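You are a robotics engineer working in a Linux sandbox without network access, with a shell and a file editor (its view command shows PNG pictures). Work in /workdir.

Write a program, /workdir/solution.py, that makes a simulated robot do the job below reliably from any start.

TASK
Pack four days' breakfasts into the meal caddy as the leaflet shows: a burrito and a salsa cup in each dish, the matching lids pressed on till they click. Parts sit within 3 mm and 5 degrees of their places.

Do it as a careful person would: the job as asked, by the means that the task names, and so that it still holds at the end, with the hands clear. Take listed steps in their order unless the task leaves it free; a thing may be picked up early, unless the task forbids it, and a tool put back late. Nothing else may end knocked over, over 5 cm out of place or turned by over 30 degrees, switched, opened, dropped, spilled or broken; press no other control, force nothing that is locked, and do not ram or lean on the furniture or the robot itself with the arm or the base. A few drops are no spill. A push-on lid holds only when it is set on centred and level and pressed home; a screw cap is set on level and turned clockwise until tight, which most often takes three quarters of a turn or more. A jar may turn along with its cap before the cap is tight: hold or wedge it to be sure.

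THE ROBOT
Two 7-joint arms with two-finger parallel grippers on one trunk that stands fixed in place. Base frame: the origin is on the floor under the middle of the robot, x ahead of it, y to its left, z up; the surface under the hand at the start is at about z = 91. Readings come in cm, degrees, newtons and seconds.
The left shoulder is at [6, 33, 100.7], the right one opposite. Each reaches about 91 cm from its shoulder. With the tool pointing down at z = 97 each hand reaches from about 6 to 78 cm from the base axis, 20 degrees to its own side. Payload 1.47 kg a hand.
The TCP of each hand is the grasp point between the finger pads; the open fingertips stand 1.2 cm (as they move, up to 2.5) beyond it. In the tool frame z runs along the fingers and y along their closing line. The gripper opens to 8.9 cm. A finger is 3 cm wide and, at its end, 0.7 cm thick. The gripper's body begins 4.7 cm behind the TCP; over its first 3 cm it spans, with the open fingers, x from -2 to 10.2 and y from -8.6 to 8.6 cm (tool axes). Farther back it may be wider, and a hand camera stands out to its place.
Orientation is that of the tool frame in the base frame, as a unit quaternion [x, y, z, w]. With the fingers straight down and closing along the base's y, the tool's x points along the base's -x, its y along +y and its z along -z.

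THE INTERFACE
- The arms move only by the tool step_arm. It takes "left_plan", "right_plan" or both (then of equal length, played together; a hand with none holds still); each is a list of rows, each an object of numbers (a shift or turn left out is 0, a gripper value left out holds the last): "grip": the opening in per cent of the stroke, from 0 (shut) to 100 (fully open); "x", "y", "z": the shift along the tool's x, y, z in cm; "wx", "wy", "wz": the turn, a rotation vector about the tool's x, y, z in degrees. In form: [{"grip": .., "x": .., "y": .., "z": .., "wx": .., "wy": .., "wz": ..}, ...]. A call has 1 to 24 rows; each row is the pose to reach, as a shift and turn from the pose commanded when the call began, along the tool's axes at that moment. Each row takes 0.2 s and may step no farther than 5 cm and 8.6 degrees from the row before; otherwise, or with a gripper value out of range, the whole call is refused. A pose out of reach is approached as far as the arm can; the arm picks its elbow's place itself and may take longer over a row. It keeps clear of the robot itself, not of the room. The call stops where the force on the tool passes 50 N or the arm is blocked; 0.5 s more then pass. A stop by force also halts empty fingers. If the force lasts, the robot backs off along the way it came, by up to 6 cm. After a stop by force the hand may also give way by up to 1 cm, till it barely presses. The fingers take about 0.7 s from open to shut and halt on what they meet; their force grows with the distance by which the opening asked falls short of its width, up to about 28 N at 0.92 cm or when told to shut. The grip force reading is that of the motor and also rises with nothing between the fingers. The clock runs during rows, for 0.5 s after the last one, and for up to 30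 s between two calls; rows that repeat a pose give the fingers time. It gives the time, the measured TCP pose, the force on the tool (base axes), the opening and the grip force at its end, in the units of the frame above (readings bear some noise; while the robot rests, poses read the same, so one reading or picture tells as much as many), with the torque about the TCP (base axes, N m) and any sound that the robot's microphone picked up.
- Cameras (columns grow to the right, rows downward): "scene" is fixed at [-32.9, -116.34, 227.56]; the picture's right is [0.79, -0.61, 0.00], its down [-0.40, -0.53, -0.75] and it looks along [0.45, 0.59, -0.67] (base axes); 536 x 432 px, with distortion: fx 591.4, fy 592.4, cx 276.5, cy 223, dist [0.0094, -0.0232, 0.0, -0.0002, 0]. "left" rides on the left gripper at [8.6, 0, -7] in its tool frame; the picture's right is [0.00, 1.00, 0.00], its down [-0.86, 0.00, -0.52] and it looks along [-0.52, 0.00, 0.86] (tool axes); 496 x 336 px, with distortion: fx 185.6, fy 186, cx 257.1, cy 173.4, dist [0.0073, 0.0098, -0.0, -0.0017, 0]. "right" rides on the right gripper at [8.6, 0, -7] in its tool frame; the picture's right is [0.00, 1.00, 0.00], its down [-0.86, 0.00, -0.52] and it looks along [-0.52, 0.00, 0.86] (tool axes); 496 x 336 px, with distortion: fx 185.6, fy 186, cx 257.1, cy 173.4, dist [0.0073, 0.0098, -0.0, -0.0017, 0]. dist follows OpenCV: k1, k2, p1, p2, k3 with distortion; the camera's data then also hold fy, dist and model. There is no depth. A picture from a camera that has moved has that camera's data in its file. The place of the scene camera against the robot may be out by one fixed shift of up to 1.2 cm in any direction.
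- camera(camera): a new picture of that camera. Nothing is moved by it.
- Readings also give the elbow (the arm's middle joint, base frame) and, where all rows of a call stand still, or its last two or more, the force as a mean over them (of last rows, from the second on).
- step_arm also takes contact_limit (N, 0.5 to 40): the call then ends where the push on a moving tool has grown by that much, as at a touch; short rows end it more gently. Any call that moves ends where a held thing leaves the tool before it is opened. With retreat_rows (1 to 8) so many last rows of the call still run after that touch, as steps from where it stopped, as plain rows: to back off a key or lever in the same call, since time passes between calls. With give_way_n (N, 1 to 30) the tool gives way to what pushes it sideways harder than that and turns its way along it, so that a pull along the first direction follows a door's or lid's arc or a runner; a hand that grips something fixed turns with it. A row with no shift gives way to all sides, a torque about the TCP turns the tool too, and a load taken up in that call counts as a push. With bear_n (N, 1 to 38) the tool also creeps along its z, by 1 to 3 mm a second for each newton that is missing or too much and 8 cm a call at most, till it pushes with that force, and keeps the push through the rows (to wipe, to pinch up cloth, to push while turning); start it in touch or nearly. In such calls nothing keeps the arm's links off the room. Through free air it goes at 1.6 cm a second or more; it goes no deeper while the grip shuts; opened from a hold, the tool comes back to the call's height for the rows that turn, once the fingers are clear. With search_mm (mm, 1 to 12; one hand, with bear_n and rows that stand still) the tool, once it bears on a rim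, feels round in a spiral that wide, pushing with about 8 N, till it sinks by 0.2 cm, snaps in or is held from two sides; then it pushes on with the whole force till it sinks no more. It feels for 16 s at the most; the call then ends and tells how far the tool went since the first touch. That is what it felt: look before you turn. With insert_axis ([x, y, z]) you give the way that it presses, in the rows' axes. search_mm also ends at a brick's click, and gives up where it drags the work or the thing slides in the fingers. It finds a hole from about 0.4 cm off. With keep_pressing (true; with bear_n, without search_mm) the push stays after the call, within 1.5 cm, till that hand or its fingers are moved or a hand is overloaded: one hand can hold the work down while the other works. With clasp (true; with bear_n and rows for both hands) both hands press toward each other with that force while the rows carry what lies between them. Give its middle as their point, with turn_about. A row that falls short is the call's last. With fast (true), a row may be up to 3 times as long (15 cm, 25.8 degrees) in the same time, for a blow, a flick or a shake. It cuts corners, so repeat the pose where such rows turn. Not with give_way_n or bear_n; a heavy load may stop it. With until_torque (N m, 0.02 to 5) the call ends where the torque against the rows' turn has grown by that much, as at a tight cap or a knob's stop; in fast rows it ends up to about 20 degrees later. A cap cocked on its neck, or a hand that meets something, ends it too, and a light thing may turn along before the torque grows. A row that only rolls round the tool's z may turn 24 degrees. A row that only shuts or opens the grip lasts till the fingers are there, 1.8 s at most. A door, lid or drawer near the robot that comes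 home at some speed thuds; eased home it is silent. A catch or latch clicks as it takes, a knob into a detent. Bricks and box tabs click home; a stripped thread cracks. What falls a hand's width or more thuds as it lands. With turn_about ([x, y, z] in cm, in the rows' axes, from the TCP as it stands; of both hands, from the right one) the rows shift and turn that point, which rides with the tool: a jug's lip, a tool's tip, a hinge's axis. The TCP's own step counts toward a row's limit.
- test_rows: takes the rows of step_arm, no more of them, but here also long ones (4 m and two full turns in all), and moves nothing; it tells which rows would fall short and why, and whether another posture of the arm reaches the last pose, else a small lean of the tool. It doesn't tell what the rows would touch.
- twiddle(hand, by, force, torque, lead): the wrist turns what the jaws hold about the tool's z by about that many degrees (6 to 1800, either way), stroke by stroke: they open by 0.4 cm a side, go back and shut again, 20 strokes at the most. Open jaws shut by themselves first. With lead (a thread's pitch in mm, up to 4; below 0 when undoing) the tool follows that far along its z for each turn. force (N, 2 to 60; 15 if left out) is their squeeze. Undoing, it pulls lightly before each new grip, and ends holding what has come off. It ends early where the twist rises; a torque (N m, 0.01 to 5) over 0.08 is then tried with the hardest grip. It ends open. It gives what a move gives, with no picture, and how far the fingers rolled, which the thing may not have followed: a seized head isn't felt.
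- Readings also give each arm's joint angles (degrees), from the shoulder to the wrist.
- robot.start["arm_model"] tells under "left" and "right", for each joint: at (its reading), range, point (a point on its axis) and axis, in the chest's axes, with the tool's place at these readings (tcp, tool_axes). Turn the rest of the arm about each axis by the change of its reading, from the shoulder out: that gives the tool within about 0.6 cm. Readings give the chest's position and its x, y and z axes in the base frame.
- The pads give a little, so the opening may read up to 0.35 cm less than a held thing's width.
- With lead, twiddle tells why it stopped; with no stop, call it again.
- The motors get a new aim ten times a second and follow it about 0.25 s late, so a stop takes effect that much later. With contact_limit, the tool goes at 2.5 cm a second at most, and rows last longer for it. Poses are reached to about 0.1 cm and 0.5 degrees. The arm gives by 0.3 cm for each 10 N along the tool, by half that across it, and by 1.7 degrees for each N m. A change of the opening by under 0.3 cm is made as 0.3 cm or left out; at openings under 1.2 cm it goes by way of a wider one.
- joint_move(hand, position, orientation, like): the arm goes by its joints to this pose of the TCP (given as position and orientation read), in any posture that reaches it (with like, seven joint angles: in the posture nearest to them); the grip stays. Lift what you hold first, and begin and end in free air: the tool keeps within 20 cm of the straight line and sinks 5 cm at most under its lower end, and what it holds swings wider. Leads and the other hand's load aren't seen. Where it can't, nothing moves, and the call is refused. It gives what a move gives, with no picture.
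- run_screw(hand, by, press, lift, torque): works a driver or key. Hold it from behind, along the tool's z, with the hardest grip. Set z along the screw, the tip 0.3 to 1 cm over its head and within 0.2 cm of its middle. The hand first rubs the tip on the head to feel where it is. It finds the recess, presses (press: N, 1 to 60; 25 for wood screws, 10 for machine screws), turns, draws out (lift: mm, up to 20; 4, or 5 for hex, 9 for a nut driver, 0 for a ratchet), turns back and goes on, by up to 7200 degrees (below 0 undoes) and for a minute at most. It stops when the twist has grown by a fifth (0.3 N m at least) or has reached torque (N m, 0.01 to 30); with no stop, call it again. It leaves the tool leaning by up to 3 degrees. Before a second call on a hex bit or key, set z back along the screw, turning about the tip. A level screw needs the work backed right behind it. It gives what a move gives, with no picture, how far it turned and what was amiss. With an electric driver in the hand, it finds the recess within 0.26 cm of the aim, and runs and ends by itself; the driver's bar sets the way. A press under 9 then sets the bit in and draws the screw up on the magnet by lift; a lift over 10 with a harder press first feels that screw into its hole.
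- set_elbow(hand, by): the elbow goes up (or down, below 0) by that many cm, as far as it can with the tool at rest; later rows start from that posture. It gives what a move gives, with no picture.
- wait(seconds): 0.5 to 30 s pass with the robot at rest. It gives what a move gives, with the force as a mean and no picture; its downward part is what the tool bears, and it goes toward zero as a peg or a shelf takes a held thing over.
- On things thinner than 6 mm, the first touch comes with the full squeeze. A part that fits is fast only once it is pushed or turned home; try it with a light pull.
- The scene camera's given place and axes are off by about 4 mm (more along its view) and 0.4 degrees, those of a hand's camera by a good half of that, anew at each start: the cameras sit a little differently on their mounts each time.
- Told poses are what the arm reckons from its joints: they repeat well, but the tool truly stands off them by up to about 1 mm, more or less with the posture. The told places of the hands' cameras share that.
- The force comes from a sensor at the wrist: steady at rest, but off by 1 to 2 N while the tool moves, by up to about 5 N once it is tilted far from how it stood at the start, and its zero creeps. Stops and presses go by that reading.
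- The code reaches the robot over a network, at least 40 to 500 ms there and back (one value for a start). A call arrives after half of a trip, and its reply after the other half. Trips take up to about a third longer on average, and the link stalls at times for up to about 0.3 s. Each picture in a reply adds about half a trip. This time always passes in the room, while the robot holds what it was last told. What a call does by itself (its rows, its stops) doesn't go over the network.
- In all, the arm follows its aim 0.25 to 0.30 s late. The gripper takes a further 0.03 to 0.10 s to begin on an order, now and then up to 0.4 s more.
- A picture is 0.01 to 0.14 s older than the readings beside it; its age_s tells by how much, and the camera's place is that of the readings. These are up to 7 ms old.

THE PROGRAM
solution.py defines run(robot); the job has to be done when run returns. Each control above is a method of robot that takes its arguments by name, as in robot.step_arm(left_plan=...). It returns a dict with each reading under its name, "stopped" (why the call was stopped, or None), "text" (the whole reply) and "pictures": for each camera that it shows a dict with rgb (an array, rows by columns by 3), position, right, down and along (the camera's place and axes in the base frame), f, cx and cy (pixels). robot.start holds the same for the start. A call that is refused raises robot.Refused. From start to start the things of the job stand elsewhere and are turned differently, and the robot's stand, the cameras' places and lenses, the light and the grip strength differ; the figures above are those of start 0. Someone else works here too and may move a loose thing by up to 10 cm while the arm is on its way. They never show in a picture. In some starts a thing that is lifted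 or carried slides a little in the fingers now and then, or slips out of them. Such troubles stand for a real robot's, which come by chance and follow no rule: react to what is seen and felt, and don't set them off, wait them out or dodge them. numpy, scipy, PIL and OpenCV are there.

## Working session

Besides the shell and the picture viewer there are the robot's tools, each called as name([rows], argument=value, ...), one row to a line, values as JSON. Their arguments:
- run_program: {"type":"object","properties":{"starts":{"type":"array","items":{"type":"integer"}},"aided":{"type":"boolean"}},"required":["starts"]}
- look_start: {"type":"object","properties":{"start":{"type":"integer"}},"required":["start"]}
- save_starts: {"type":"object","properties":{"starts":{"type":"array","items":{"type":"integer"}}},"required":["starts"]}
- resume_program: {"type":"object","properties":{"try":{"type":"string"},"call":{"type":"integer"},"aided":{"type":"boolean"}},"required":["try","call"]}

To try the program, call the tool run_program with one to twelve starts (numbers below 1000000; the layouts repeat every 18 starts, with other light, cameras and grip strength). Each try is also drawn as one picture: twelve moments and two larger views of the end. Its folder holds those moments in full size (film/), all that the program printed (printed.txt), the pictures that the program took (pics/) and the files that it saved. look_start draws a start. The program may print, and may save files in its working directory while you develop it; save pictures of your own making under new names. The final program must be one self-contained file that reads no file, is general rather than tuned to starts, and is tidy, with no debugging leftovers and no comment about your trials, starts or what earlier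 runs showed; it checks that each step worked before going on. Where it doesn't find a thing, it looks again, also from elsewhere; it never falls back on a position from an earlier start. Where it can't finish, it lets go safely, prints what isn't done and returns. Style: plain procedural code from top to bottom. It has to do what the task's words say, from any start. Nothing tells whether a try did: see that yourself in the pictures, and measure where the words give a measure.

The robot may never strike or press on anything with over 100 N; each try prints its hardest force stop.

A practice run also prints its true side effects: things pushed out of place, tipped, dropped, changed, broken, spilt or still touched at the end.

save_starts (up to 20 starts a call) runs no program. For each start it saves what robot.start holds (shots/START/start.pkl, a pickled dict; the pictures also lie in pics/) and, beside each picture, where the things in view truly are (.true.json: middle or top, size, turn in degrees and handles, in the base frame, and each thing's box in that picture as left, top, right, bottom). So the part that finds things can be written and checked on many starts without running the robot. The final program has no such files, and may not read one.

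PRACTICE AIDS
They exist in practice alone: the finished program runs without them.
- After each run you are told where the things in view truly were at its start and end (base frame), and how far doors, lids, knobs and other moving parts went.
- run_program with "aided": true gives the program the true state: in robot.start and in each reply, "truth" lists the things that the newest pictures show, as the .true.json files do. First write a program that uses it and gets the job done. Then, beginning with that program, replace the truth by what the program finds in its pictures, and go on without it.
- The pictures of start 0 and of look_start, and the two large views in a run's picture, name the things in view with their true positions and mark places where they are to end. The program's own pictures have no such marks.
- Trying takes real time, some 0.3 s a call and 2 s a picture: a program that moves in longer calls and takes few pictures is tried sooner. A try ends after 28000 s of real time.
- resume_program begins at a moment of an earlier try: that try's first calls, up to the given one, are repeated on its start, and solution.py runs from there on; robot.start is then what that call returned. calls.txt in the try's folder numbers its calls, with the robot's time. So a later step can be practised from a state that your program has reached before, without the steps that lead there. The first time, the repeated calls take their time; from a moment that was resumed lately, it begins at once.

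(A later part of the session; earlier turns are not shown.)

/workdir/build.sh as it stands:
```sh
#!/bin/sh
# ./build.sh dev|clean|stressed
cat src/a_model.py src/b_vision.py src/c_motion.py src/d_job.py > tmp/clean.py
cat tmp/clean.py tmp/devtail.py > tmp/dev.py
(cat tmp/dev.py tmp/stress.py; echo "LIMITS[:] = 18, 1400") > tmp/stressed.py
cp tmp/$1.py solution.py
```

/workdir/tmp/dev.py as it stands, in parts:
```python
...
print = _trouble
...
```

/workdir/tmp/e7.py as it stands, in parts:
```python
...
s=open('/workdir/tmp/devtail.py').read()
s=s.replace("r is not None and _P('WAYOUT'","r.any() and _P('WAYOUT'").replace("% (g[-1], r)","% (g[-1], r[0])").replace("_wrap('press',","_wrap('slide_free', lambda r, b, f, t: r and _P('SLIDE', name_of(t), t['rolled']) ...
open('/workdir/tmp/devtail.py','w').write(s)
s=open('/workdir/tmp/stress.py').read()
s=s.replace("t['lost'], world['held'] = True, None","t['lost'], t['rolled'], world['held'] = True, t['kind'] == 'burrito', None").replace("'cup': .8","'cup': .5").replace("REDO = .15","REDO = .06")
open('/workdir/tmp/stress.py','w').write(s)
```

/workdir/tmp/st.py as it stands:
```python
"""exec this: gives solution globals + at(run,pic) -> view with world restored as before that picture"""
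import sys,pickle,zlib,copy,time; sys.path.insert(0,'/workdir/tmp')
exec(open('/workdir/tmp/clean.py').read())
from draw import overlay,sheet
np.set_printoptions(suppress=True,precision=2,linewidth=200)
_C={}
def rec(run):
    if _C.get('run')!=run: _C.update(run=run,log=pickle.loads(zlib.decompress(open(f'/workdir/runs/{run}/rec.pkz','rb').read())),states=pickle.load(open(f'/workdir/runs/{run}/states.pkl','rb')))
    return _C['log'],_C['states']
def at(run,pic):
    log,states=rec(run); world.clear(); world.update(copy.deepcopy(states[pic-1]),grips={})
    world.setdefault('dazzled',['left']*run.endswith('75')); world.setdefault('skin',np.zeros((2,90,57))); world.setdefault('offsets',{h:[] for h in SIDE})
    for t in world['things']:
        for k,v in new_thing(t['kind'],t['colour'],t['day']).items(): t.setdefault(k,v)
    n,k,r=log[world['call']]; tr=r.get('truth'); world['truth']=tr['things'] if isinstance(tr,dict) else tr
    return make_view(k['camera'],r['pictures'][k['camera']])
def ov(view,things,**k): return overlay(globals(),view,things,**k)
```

View /workdir/runs/025_start211/film.png

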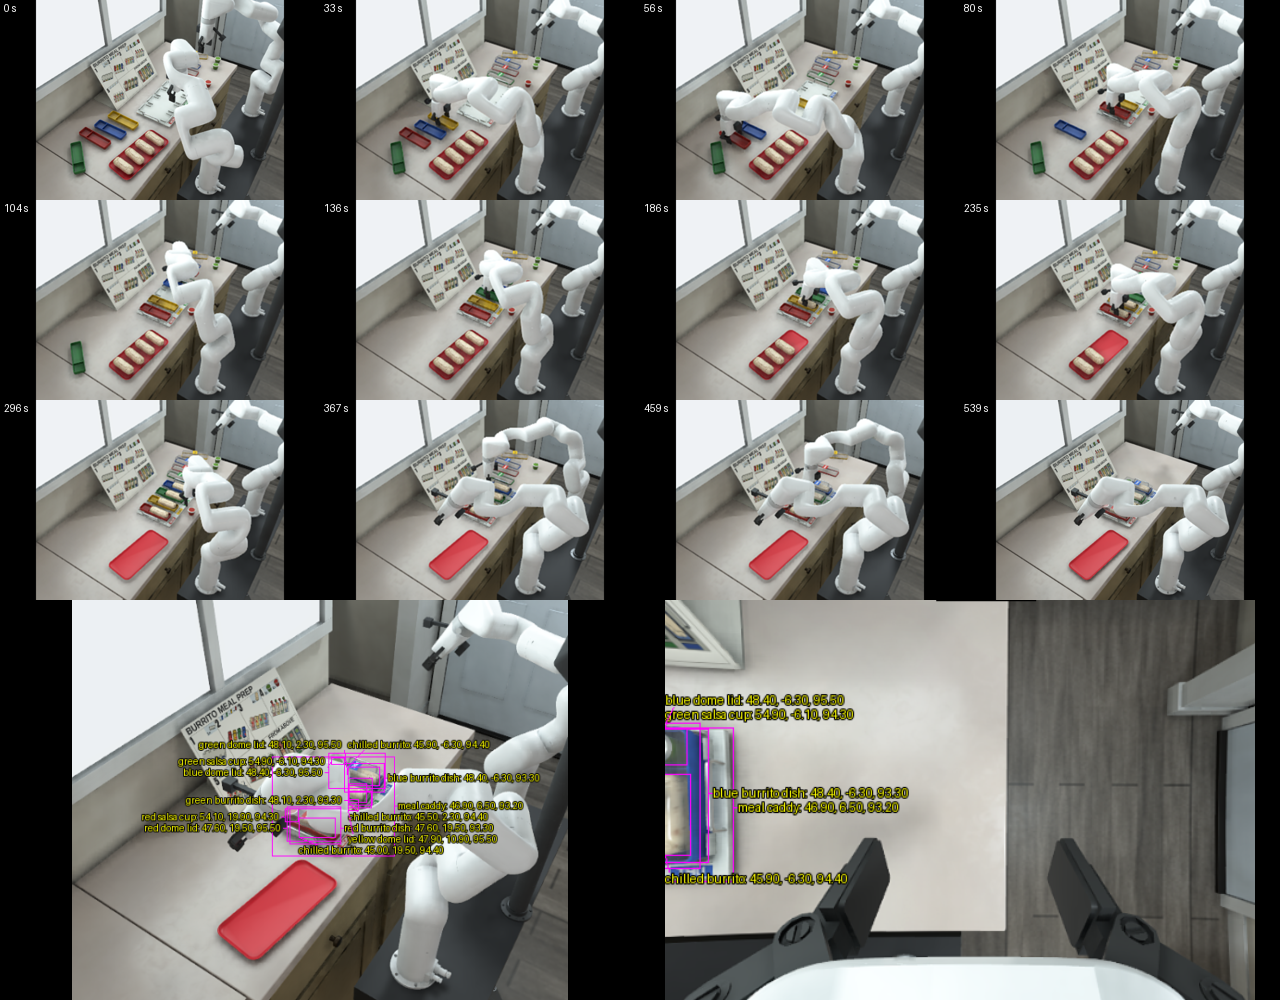

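```bash
cd /workdir && cat > tmp/ends2.py <<'E'
import sys, numpy as np
np.set_printoptions(precision=1,suppress=True,linewidth=200)
S=np.array((-12.9,-4.3,4.3,12.9)); D=[];B=[];U=[]
for line in sum((open(f).readlines() for f in sys.argv[1:]),[]):
    n,c,d,b,u,l=line.split('|'); A=lambda s,k:np.array(s.replace(',',' ').split(),float).reshape(-1,k)
    c=A(c,3)[0]; d=A(d,3); b=A(b,3); u=A(u,2)
    v=np.polyfit(S,d[:,:2],1)[0]; yaw=np.degrees(np.arctan2(v[1],v[0])); yaw=c[2]+np.clip((yaw-c[2]+180)%360-180,-.5,.5)
    a=np.radians(yaw); R=np.array([[np.cos(a),-np.sin(a)],[np.sin(a),np.cos(a)]])
    q=(d[:,:2]-c[:2])@R; e=10*(q-np.c_[S,[1]*4]); D.append(e); o=[]
    for P,y,L in ((b,-2.65,B),(u,6.48,U)):
        p=(P[:,:2]-c[:2])@R; r=np.full((4,2),np.nan)
        for x in p: k=np.argmin(abs(S-x[0])); r[k]=10*(x-q[k]-(0,y))
        L.append(r)
    f=lambda r:' '.join('%4.1f,%4.1f'%tuple(x) for x in r)
    print(n,'D',f(e),' B',f(B[-1]),' U',f(U[-1]))
D,B,U=map(np.array,(D,B,U))
for n,X in (('dish',D),('bur in dish',B),('cup in dish',U),('bur in caddy',B+D),('cup in caddy',U+D)):
    print(n,'mean',np.nanmean(X,(0,1)),'sd',np.nanstd(X,(0,1)),'max %.1f'%np.nanmax(np.hypot(*X.T)),'by day',np.nanmean(X,0).ravel())
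E
python tmp/ends2.py tmp/e025.txt; grep -h "  put" runs/025_start211/out.txt runs/025_start202/out.txt; ls runs/025_start211/pics | tail -3; cat tmp/pics.py
```

```text
200 D  0.9, 0.8  0.0,-0.3 -1.4, 0.8 -0.1, 0.4  B  0.2,-1.0  0.3, 0.0  1.3,-0.2  1.5, 0.8  U -0.7,-0.7  1.3,-1.0  0.5, 0.1  0.5, 0.1
201 D  0.4, 0.3 -0.0, 1.5  0.3, 0.6  0.8, 0.6  B -0.7, 0.4  0.2,-0.7  0.2,-0.7  0.3, 0.3  U -0.4,-0.4  0.5,-1.5 -0.4,-0.4  0.6,-0.5
202 D -0.6,-0.2 -0.3,-0.0 -1.1,-1.8 -0.5, 0.4  B  0.6, 0.3  0.6, 0.3 -0.5,-0.6 -0.5,-0.6  U -1.0, 1.6  0.0, 1.5 -0.1, 0.5 -1.2,-0.4
203 D -0.6, 0.6  0.5, 0.5 -1.3, 0.6 -0.2, 0.5  B  0.4,-0.6  0.4,-0.6  1.4,-0.6  0.5, 0.4  U -0.3,-0.7 -1.3,-0.6 -0.2, 0.3 -0.3,-0.7
204 D  0.0, 0.5  0.2, 1.2 -0.6, 0.8 -0.4, 0.6  B  0.7, 0.5 -0.2,-0.6 -1.1,-1.6 -0.3, 0.4  U -0.3,-0.7  0.7, 0.4  0.6, 1.4  0.6, 1.4
205 D  0.4, 0.2  0.7,-0.1 -0.2, 0.5 -0.8, 0.0  B -0.3,-1.0 -0.5, 0.0 -0.5, 0.0  0.7,-0.8  U  1.1,-0.7  0.1,-0.8  0.9, 0.3  0.1,-0.8
206 D  0.0, 0.6 -1.0, 0.2  1.1, 0.8  1.0, 0.4  B -1.1, 0.5 -1.1,-0.5 -0.1, 0.5  0.9,-0.5  U -0.7, 0.2 -0.7, 0.2 -0.7, 1.2  0.3, 0.2
207 D -0.4,-0.1 -0.4, 0.6 -0.3, 0.3 -0.3, 0.0  B -1.2,-0.5  0.8,-0.5  0.8,-0.5 -1.2, 0.5  U -1.0, 0.2 -1.0,-0.8 -0.0, 0.2 -0.0, 0.2
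208 D  1.3, 0.8  1.4, 0.6  1.4,-0.6  0.5, 1.2  B -1.0, 0.5  0.0, 0.5 -1.0, 0.5  0.0, 0.5  U  0.4, 0.2 -0.6,-0.7 -0.6, 0.3 -0.6,-0.7
209 D -0.4, 0.2  1.3, 0.6 -0.0, 0.7 -0.3, 0.9  B -0.6, 0.2 -1.6, 0.1 -0.4,-0.8 -1.4,-0.9  U -0.4,-0.3  0.6,-0.2  0.6,-0.2 -0.4,-0.3
210 D -0.6, 0.1 -0.5, 0.0  0.5, 1.0 -0.3,-0.2  B  0.2, 0.5  0.2, 0.5  0.3,-1.5  0.2, 0.5  U  0.1, 0.3  0.1, 0.3  0.1,-1.7  0.0, 1.3
211 D -0.7, 0.9 -0.7, 1.3 -0.7, 0.7 -0.6, 1.1  B -0.8, 0.5  0.2, 0.5 -0.8, 0.5 -0.8, 1.5  U -2.0, 0.3  nan, nan -1.0, 0.3 -0.0, 0.2
dish mean [-0.1  0.4] sd [0.7 0.5] max 2.1 by day [-0.   0.4  0.1  0.5 -0.2  0.4 -0.1  0.5]
bur in dish mean [-0.1 -0.1] sd [0.8 0.6] max 2.0 by day [-0.3  0.  -0.  -0.1 -0.  -0.4 -0.   0.2]
cup in dish mean [-0.1 -0. ] sd [0.7 0.7] max 2.1 by day [-0.4 -0.1 -0.  -0.3 -0.   0.2 -0.  -0. ]
bur in caddy mean [-0.1  0.4] sd [0.9 0.8] max 3.0 by day [-0.3  0.4  0.1  0.4 -0.2 -0.  -0.1  0.7]
cup in caddy mean [-0.2  0.4] sd [1.  0.8] max 3.0 by day [-0.5  0.3  0.1  0.1 -0.2  0.6 -0.1  0.5]
  49.7   put TUE dish  [-0.05  0.09 -0.   -0.16] 0.96 
  88.7   put MON dish  [ 0.   -0.02 -0.    0.2 ] 0.96 
 111.7   put THU dish  [-0.    0.08 -0.    0.21] 0.96 
 139.3   put WED dish  [-0.06  0.   -0.   -0.01] 0.96 
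 166.8   put TUE burrito  [-0.14 -0.15  0.    3.69] 0.92 
 191.4   put TUE burrito  [0.04 0.1  0.   0.44] 0.92 
 216.1   put MON burrito  [-0.1   0.03  0.    3.51] 0.92 
 238.9   put MON burrito  [-0.1  -0.01  0.    2.46] 0.92 
 263.9   put WED burrito  [-0.06  0.03 -0.   -0.44] 0.89 
 290.4   put THU burrito  [ 0.03  0.13 -0.    0.82] 0.77 
 316.4   put MON cup  [ -0.11   0.03  -0.   -15.05] 0.96 
 342.5   put WED cup  [ -0.03  -0.03   0.   -30.52] 0.97 
 371.0   put THU cup  [ 0.02  0.    0.   30.  ] 0.97 
 396.3   put TUE cup  [-0.01 -0.04 -0.   29.36] 0.96 
 423.0   put THU lid  [0.02 0.01 0.   0.26] 0.94 
 453.0   put WED lid  [-0.01  0.01  0.    0.19] 0.94 
 488.5   put TUE lid  [ 0.01 -0.05  0.    0.2 ] 0.94 
 523.1   put MON lid  [-0.02 -0.   -0.    0.04] 0.95 
  67.7   put THU dish  [-0.04  0.   -0.    0.11] 0.96 
  94.4   put TUE dish  [-0.    0.06 -0.   -0.23] 0.96 
 121.4   put MON dish  [ 0.02  0.01  0.   -0.04] 0.89 
 155.2   put WED dish  [-0.02  0.01 -0.   -0.15] 0.95 
 187.8   put WED burrito  [ 0.   -0.08  0.    0.58] 0.92 
 214.1   put THU burrito  [ 0.01 -0.06  0.    0.57] 0.86 
 241.9   put TUE burrito  [0.01 0.06 0.   1.82] 0.88 
 271.6   put MON burrito  [ 0.03 -0.    0.    0.78] 0.92 
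 304.9   put WED cup LOST [  0.04  -0.08  -0.   135.15] 0.33 
 334.4   put THU cup LOST [ -0.03  -0.02  -0.   149.74] 0.00 
 365.8   put TUE cup LOST [  0.01   0.05  -0.   150.25] 0.01 
 397.3   put MON cup  [ -0.03   0.12  -0.   120.1 ] 0.92 
 431.0   put WED lid  [-0.05 -0.06  0.   -0.08] 0.94 
 466.4   put THU lid  [-0.03  0.    0.   -0.12] 0.94 
 503.8   put TUE lid  [ 0.02 -0.07  0.    0.06] 0.94 
 552.6   put MON lid  [ 7.55 17.78 -2.88 85.18] 0.95 
 588.4   put MON lid  [-0.06 -0.07 -0.   -0.41] 0.95 
392_right.png
397_right.json
397_right.png
"""pics.py run:pic ... -> tmp/a.png (centre crops)"""
exec(open('/workdir/tmp/st.py').read())
ims=[]
for a in sys.argv[1:]:
    run,ps=a.split(':'); log=pickle.loads(zlib.decompress(open(f'/workdir/runs/{run}/rec.pkz','rb').read()))
    P=[r['pictures'][k['camera']] for n,k,r in log[1:] if n=='camera']
    for p in ps.split(','): ims.append(cv2.putText(cv2.resize(P[int(p)-1]['rgb'][20:290,120:390],None,fx=1.25,fy=1.25,interpolation=cv2.INTER_CUBIC),run[-2:]+':'+p,(2,14),0,.5,(255,0,255),2))
sheet(ims,min(4,len(ims)))
```

```bash
cd /workdir && cat > tmp/t30.py <<'E'
import re,glob,numpy as np
np.set_printoptions(precision=2,suppress=True,linewidth=200)
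R={k:[] for k in('dish','burrito','cup','burrito+d','cup+d')}
for f in sorted(glob.glob('runs/01[27]*/out.txt')+glob.glob('runs/02[5-9]*/out.txt')):
    last={}
    for m in re.finditer(r'put (\w+) (\w+) (LOST)? *\[([^\]]*)\]',open(f).read()):
        last[m[1],m[2]]=np.array(m[4].split(),float)
    for (d,k),v in last.items():
        if k in R and np.hypot(*v[:2])<1:
            R[k].append(v)
            if k!='dish' and (d,'dish') in last: R[k+'+d'].append(v+last[d,'dish'])
for k,v in R.items():
    v=np.array(v); r=np.hypot(v[:,0],v[:,1])
    print(k,len(v),'mean',v.mean(0)[:2],'sd',v.std(0)[:2],'pct50/90/97/max',np.percentile(r,[50,90,97,100]),'n>.18,.2,.25',(r>.18).sum(),(r>.2).sum(),(r>.25).sum(), 'yaw',np.percentile(abs(v[:,3]),[50,90,100]) if 'cup' not in k else '')
E
python tmp/t30.py; tmp/lg 025_start205 300 420 "pic\|gap\|follow" | cut -c1-200 | head -70
```

```text
dish 144 mean [0.02 0.02] sd [0.04 0.05] pct50/90/97/max [0.06 0.1  0.11 0.13] n>.18,.2,.25 0 0 0 yaw [0.14 0.33 0.56]
burrito 143 mean [ 0.06 -0.04] sd [0.08 0.07] pct50/90/97/max [0.1  0.2  0.25 0.32] n>.18,.2,.25 22 15 5 yaw [0.9  2.1  3.33]
cup 143 mean [ 0.01 -0.02] sd [0.06 0.06] pct50/90/97/max [0.07 0.12 0.16 0.18] n>.18,.2,.25 1 0 0 yaw 
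burrito+d 143 mean [ 0.08 -0.01] sd [0.1  0.08] pct50/90/97/max [0.13 0.23 0.3  0.39] n>.18,.2,.25 38 28 9 yaw [0.91 2.16 3.51]
cup+d 143 mean [0.03 0.01] sd [0.07 0.08] pct50/90/97/max [0.09 0.17 0.2  0.28] n>.18,.2,.25 11 4 1 yaw 
 301.1 fingers [0 .02 .07 .58 .29] .81 .82
 301.1 held 
 307.2 lower .05 free [.11 -.06 -.87 -.05 .38 -.21]
 313.1 put THU burrito [.07 -.09 0 1.3 ] .88 
 319.9 PLAN THU cup try 1 right cost .0 take (48.47 -56.95 4.54 y-91.1 t180.0) put (59.39 -15.58 6.14 y-157.9 t180.0) 
 327.4 TROUBLE THU cup: the fingers didn't close on it
 333.5 find THU cup True (55.33 -53.44 -.00 y1.8 t0.0) .00 .94 s0.00 
 333.5 PLAN THU cup try 3 right cost .1 take (55.33 -53.44 4.54 y-88.2 t180.0) put (59.39 -15.58 6.14 y-157.9 t180.0) 
 340.2 fingers [0 -.09 -.09 .39 0 ] .96 .96
 342.9 TROUBLE THU cup: it slipped out of the fingers
 350.4 FALLEN THU cup True (52.02 -46.56 -.00 y0.7 t0.0) .35 .32 .40 .41 .35 .58 
 350.4 PLAN THU cup try 5 right cost .3 take (52.02 -46.56 4.54 y-89.3 t180.0) put (59.20 -15.52 6.14 y-159.7 t180.0) 
 357.6 fingers [.01 -.09 -.12 .05 -.01] .96 .96
 360.7 fingers [0 .05 .06 .02 -.01] .96 .96
 360.7 held 
 367.8 lower -.0 touch [-.02 0 0 .22 .08 -.27]
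 372.2 put THU cup [0 .01 0 30.21] .97 
 372.2 PLAN WED cup try 1 right cost .1 take (52.47 -38.00 4.54 y-91.0 t180.0) put (60.92 -7.08 6.14 y-160.3 t180.0) 
 378.3 fingers [0 -.1 -.11 .09 .01] .96 .96
 382.1 fingers [.01 .07 .05 .42 0 ] .96 .96
 382.1 held 
 382.1 DOUBT THU cup .55
 389.4 lower .01 touch [.06 .02 -.01 -.33 .17 .28]
 393.7 DOUBT THU cup .60
 393.7 put WED cup [.03 .04 0 29.54] .97 
 393.7 PLAN TUE cup try 1 right cost .5 take (43.64 -44.73 4.76 y-91.8 t170.0) put (61.66 1.19 6.36 y-160.1 t170.0) 
 400.6 fingers [0 -.09 -.17 0 -.01] .96 .96
 403.5 TROUBLE TUE cup: it slipped out of the fingers
 411.2 FALLEN TUE cup True (48.84 -34.11 -.00 y1.4 t0.0) .67 .67 .73 .71 .68 .97 
 411.2 PLAN TUE cup try 3 right cost .5 take (48.85 -34.37 4.76 y-88.6 t170.0) put (61.66 1.19 6.36 y-160.1 t170.0) 
 418.9 fingers [.01 -.06 -.12 .04 .02] .96 .96
```

```bash
cd /workdir && cat > tmp/lastpics.py <<'E'
"""lastpics.py runs... -> tmp/a.png : the last picture that each try took"""
import sys,glob,cv2,numpy as np
ims=[]
for r in sys.argv[1:]:
    f=sorted(glob.glob(r+'/pics/*.png'),key=lambda p:int(p.split('/')[-1].split('_')[0]))[-1]
    im=cv2.resize(cv2.imread(f)[40:290,80:430],None,fx=1.2,fy=1.2,interpolation=cv2.INTER_CUBIC)
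    ims.append(cv2.putText(im,r.split('start')[-1],(4,18),0,.6,(255,0,255),2))
while len(ims)%4: ims.append(ims[0]*0)
cv2.imwrite('tmp/a.png',np.vstack([np.hstack(ims[i:i+4]) for i in range(0,len(ims),4)]))
E
python tmp/lastpics.py runs/025*
```

```text
(no output)
```

View /workdir/tmp/a.png

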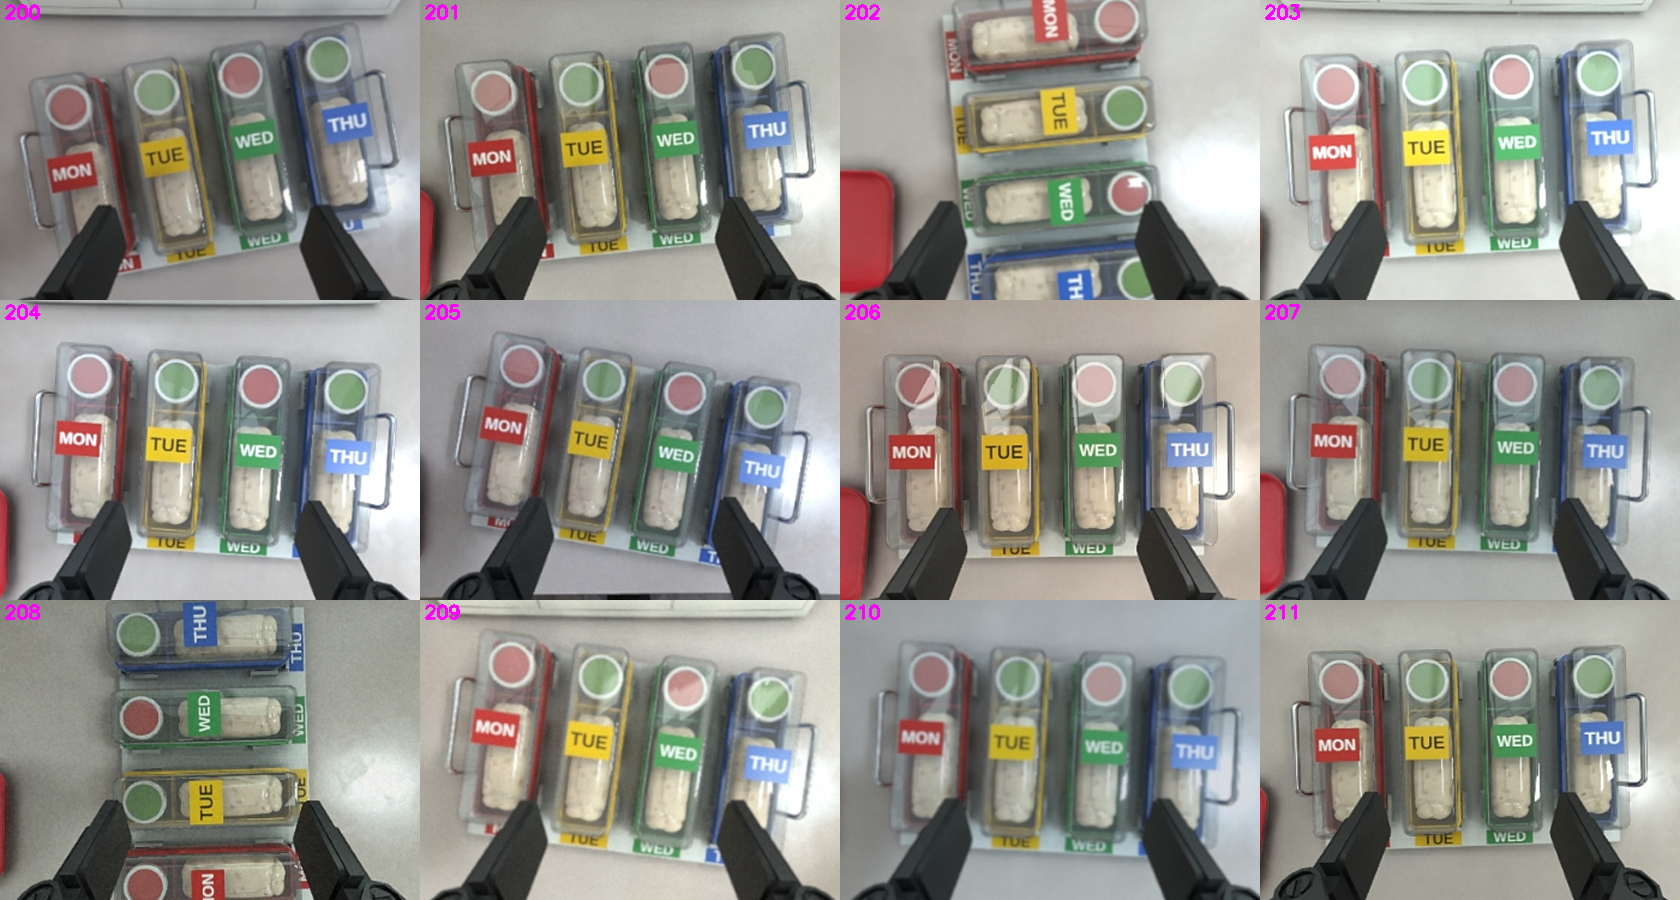

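```bash
cd /workdir && grep -h "UNREACH\|PLAN\|lower\|TROUBLE\|SLID" runs/025_start205/out.txt | cut -c1-330 | sed -n 1,48p
```

```text
  28.7 PLAN MON dish try 1 left cost 0.2 take (68.18 41.51 2.84 y176.5 t180.0) put (57.37 11.01 4.04 y169.9 t180.0)  
  45.0   lower 0.59 touch [-0.05 -0.01 -0.59 -0.34  0.03 -0.14]
  52.7   lower 0.02 touch [-0.03 -0.03 -0.02 -0.25 -0.22 -0.16]
  57.3 PLAN TUE dish try 1 left cost 0.2 take (69.48 24.66 2.84 y-178.5 t180.0) put (55.90 2.52 4.04 y169.6 t180.0)  
  66.6   held SLID [ 0.   -1.38 -0.  ] 
  67.3 TROUBLE TUE dish: it slipped out of the fingers
  77.0 PLAN TUE dish try 3 left cost 9.2 take (55.86 2.70 4.39 y167.8 t162.3) put (55.87 2.54 4.04 y169.9 t180.0)  
  93.8   lower 0.27 touch [ 0.04 -0.   -0.27  0.28  0.2   0.  ]
 101.3   lower 0.23 touch [-0.04  0.03 -0.23 -0.3   0.25 -0.02]
 108.9   lower 0.25 touch [ 0.1  -0.03 -0.25  0.15  0.21 -0.45]
 115.3   lower 0.8 touch [-0.    0.01 -0.8   0.01 -0.12 -0.22]
 122.6   lower 0.25 touch [ 0.05  0.   -0.25  0.03  0.24 -0.35]
 130.0   lower 0.22 touch [ 0.06  0.04 -0.22 -0.11  0.25 -0.02]
 137.6   lower 0.23 touch [ 0.02  0.05 -0.23 -0.12  0.14 -0.13]
 141.8 PLAN THU dish try 1 left cost 0.7 take (67.76 32.19 3.06 y179.9 t170.0) put (52.64 -14.35 4.26 y169.7 t170.0)  
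 161.9   lower -0.02 touch [ 0.02 -0.04  0.02 -0.01  0.05 -0.39]
 166.5   UNREACHABLE left hand would fall short: row 6, 7 (row 6: joint 7 at its end (1 is at the shoulder); short by 0.8 cm and 11.0 degrees; another posture of the arm reaches the last pose) [24.9, 38.3, 37.2, 65.8, -30.3, 76.2, 50.5]
 171.4   UNREACHABLE left hand would fall short: row 6, 7 (row 6: joint 7 at its end (1 is at the shoulder); short by 0.3 cm and 6.0 degrees; another posture of the arm reaches the last pose) [-28.5, -33.8, -0.1, 126.9, 16.4, 60.3, -33.1]
 171.4   UNREACHABLE left hand would fall short: row 6, 7 (row 6: joint 7 at its end (1 is at the shoulder); short by 0.4 cm and 7.0 degrees; another posture of the arm reaches the last pose) [-28.5, -33.8, -0.1, 126.9, 16.4, 60.3, -33.1]
 171.4   UNREACHABLE left hand would fall short: row 5, 6 (row 5: joint 7 at its end (1 is at the shoulder); short by 0.6 cm and 7.0 degrees; another posture of the arm reaches the last pose) [-28.5, -33.8, -0.1, 126.9, 16.4, 60.3, -33.1]
 171.4   UNREACHABLE left hand would fall short: row 6, 7 (row 6: joint 7 at its end (1 is at the shoulder); short by 0.9 cm and 13.0 degrees; another posture of the arm reaches the last pose) [-28.5, -33.8, -0.1, 126.9, 16.4, 60.3, -33.1]
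 171.4   UNREACHABLE left hand would fall short: row 6, 7 (row 6: joint 7 at its end (1 is at the shoulder); short by 0.3 cm and 6.0 degrees; another posture of the arm reaches the last pose) [-28.5, -33.8, -0.1, 126.9, 16.4, 60.3, -33.1]
 171.4   UNREACHABLE left hand would fall short: row 6, 7 (row 6: joint 7 at its end (1 is at the shoulder); short by 0.4 cm and 7.0 degrees; another posture of the arm reaches the last pose) [-28.5, -33.8, -0.1, 126.9, 16.4, 60.3, -33.1]
 171.4 PLAN WED dish try 1 left cost 16.7 take (72.04 52.16 3.06 y-167.0 t170.0) put (66.81 33.00 3.06 y-90.0 t170.0) RELAY 
 192.1   lower -0.0 touch [-0.01 -0.02 -0.   -0.11 -0.19 -0.23]
 196.7 PLAN WED dish try 2 left cost 1.2 take (66.82 33.18 2.84 y90.2 t180.0) put (54.44 -5.89 4.04 y169.9 t180.0)  
 217.0   lower 0.0 free [ 0.05 -0.02 -0.    0.15  0.2   0.04]
 223.4 PLAN MON burrito try 1 left cost 0.1 take (48.79 36.29 3.90 y-179.7 t180.0) put (54.78 11.43 5.10 y169.9 t180.0)  
 241.3   lower 0.0 free [-0.06 -0.01 -0.84 -0.26 -0.09  0.1 ]
 245.2 PLAN TUE burrito try 1 left cost 0.2 take (48.65 28.79 3.90 y177.5 t180.0) put (53.34 2.89 5.10 y169.7 t180.0)  
 261.0   lower 0.06 free [-0.01 -0.   -0.94  0.3  -0.28 -0.03]
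 264.9 PLAN WED burrito try 1 left cost 0.3 take (49.42 50.70 3.90 y-179.5 t180.0) put (51.85 -5.46 5.10 y169.5 t180.0)  
 283.2   lower -0.02 free [ 0.07  0.02 -0.81 -0.1   0.24 -0.18]
 289.1 PLAN THU burrito try 1 left cost 0.8 take (48.76 43.38 4.13 y176.4 t170.0) put (49.92 -13.93 5.33 y170.3 t170.0)  
 307.2   lower 0.05 free [ 0.11 -0.06 -0.87 -0.05  0.38 -0.21]
 319.9 PLAN THU cup try 1 right cost 0.0 take (48.47 -56.95 4.54 y-91.1 t180.0) put (59.39 -15.58 6.14 y-157.9 t180.0)  
 327.4 TROUBLE THU cup: the fingers didn't close on it
 333.5 PLAN THU cup try 3 right cost 0.1 take (55.33 -53.44 4.54 y-88.2 t180.0) put (59.39 -15.58 6.14 y-157.9 t180.0)  
 342.9 TROUBLE THU cup: it slipped out of the fingers
 350.4 PLAN THU cup try 5 right cost 0.3 take (52.02 -46.56 4.54 y-89.3 t180.0) put (59.20 -15.52 6.14 y-159.7 t180.0)  
 367.8   lower -0.0 touch [-0.02 -0.    0.    0.22  0.08 -0.27]
 372.2 PLAN WED cup try 1 right cost 0.1 take (52.47 -38.00 4.54 y-91.0 t180.0) put (60.92 -7.08 6.14 y-160.3 t180.0)  
 389.4   lower 0.01 touch [ 0.06  0.02 -0.01 -0.33  0.17  0.28]
 393.7 PLAN TUE cup try 1 right cost 0.5 take (43.64 -44.73 4.76 y-91.8 t170.0) put (61.66 1.19 6.36 y-160.1 t170.0)  
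 403.5 TROUBLE TUE cup: it slipped out of the fingers
 411.2 PLAN TUE cup try 3 right cost 0.5 take (48.85 -34.37 4.76 y-88.6 t170.0) put (61.66 1.19 6.36 y-160.1 t170.0)  
 429.6   lower 0.02 touch [ 0.01 -0.02 -0.02  0.09  0.04  0.22]
 433.7 PLAN MON cup try 1 right cost 1.4 take (49.52 -27.67 4.88 y-90.8 t162.0) put (63.29 9.51 6.48 y-145.1 t162.0)  
```

```bash
cd /workdir && cat tmp/stress.py; tmp/lg 025_start202 296 312 "gap" | cut -c1-170
```

```text
# ---- stress test: the practice build opens its own fingers mid-carry to exercise the recovery code
DROP = {'dish': .2, 'burrito': .25, 'cup': .2, 'lid': .55}; REDO = .03
_travel = travel
def _rng():
    return _D.setdefault('rng', np.random.default_rng(int(world['robot'].start['pictures']['left']['rgb'].sum())))
def travel(hand, end, gap=None):
    t = world['held']
    if t and not t.get('tested') and not world['dazzled']:
        t['tested'] = True
        if _rng().random() < DROP[t['kind']]:
            stops = route(hand, tool_now(hand), end, world['reading'][hand + '_finger_gap'], t, world['in hand'])
            poses = path_through(hand, [tool_now(hand)] + stops, 4.5)
            poses = poses[:max(2, int(np.ceil(len(poses) * _rng().uniform(.4, 1))))]
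            while len(poses) > 24:
                note(hand, world['robot'].step_arm(**rows_for(hand, poses[:20]))); poses = poses[20:]
            rows = rows_for(hand, poses); rows[hand + '_plan'][-1]['grip'] = 100 * (GRIPS[t['kind']][0] + .5) / STROKE
            note(hand, world['robot'].step_arm(**rows)); _P('TESTDROP', name_of(t), _pp(t['pose']))
            t['lost'], t['dropped'], world['held'] = True, True, None
            raise RuntimeError('test drop')
    _travel(hand, end, gap)
_put = put_down
def put_down(thing, plan):
    if plan['spot'] is None and not thing.get('redone') and thing['kind'] in ('burrito', 'cup'):
        thing['redone'] = True
        if _rng().random() < 2 * REDO:
            plan = {**plan, 'spin': frame((0, -.4, 0) if thing['kind'] == 'burrito' else (.33, 0, 0)) @ plan['spin']}; _P('TESTOFF', name_of(thing))
    _put(thing, plan)
 300.3 lower .04 touch [.02 -.05 -.04 .04 -.07 -.09]
 304.9 pic 45 call 177
 304.9 follow THU dish [.08 .01 -.66] .59 
 304.9 follow TUE burrito [-.02 .31 1.79] .90 
 304.9 put WED cup LOST [.04 -.08 0 135.15] .33 
 308.1 pic 46 call 179
 308.1 find WED cup True (50.93 1.93 1.60 y-39.9 t0.0) .95 s0.00 
 308.1 PLAN THU cup try 1 right cost .2 take (53.58 -31.06 4.54 y-92.2 t180.0) put (42.43 1.00 6.14 y-114.1 t180.0) 
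 311.7 pic 47 call 182
 311.7 follow THU cup [0 -.05 -.01] .95 
```

```bash
cd /workdir && sed -i 's/note(hand, /note(/' tmp/stress.py && ./build.sh stressed && python -c "import ast;ast.parse(open('solution.py').read())"
```

```text
(no output)
```

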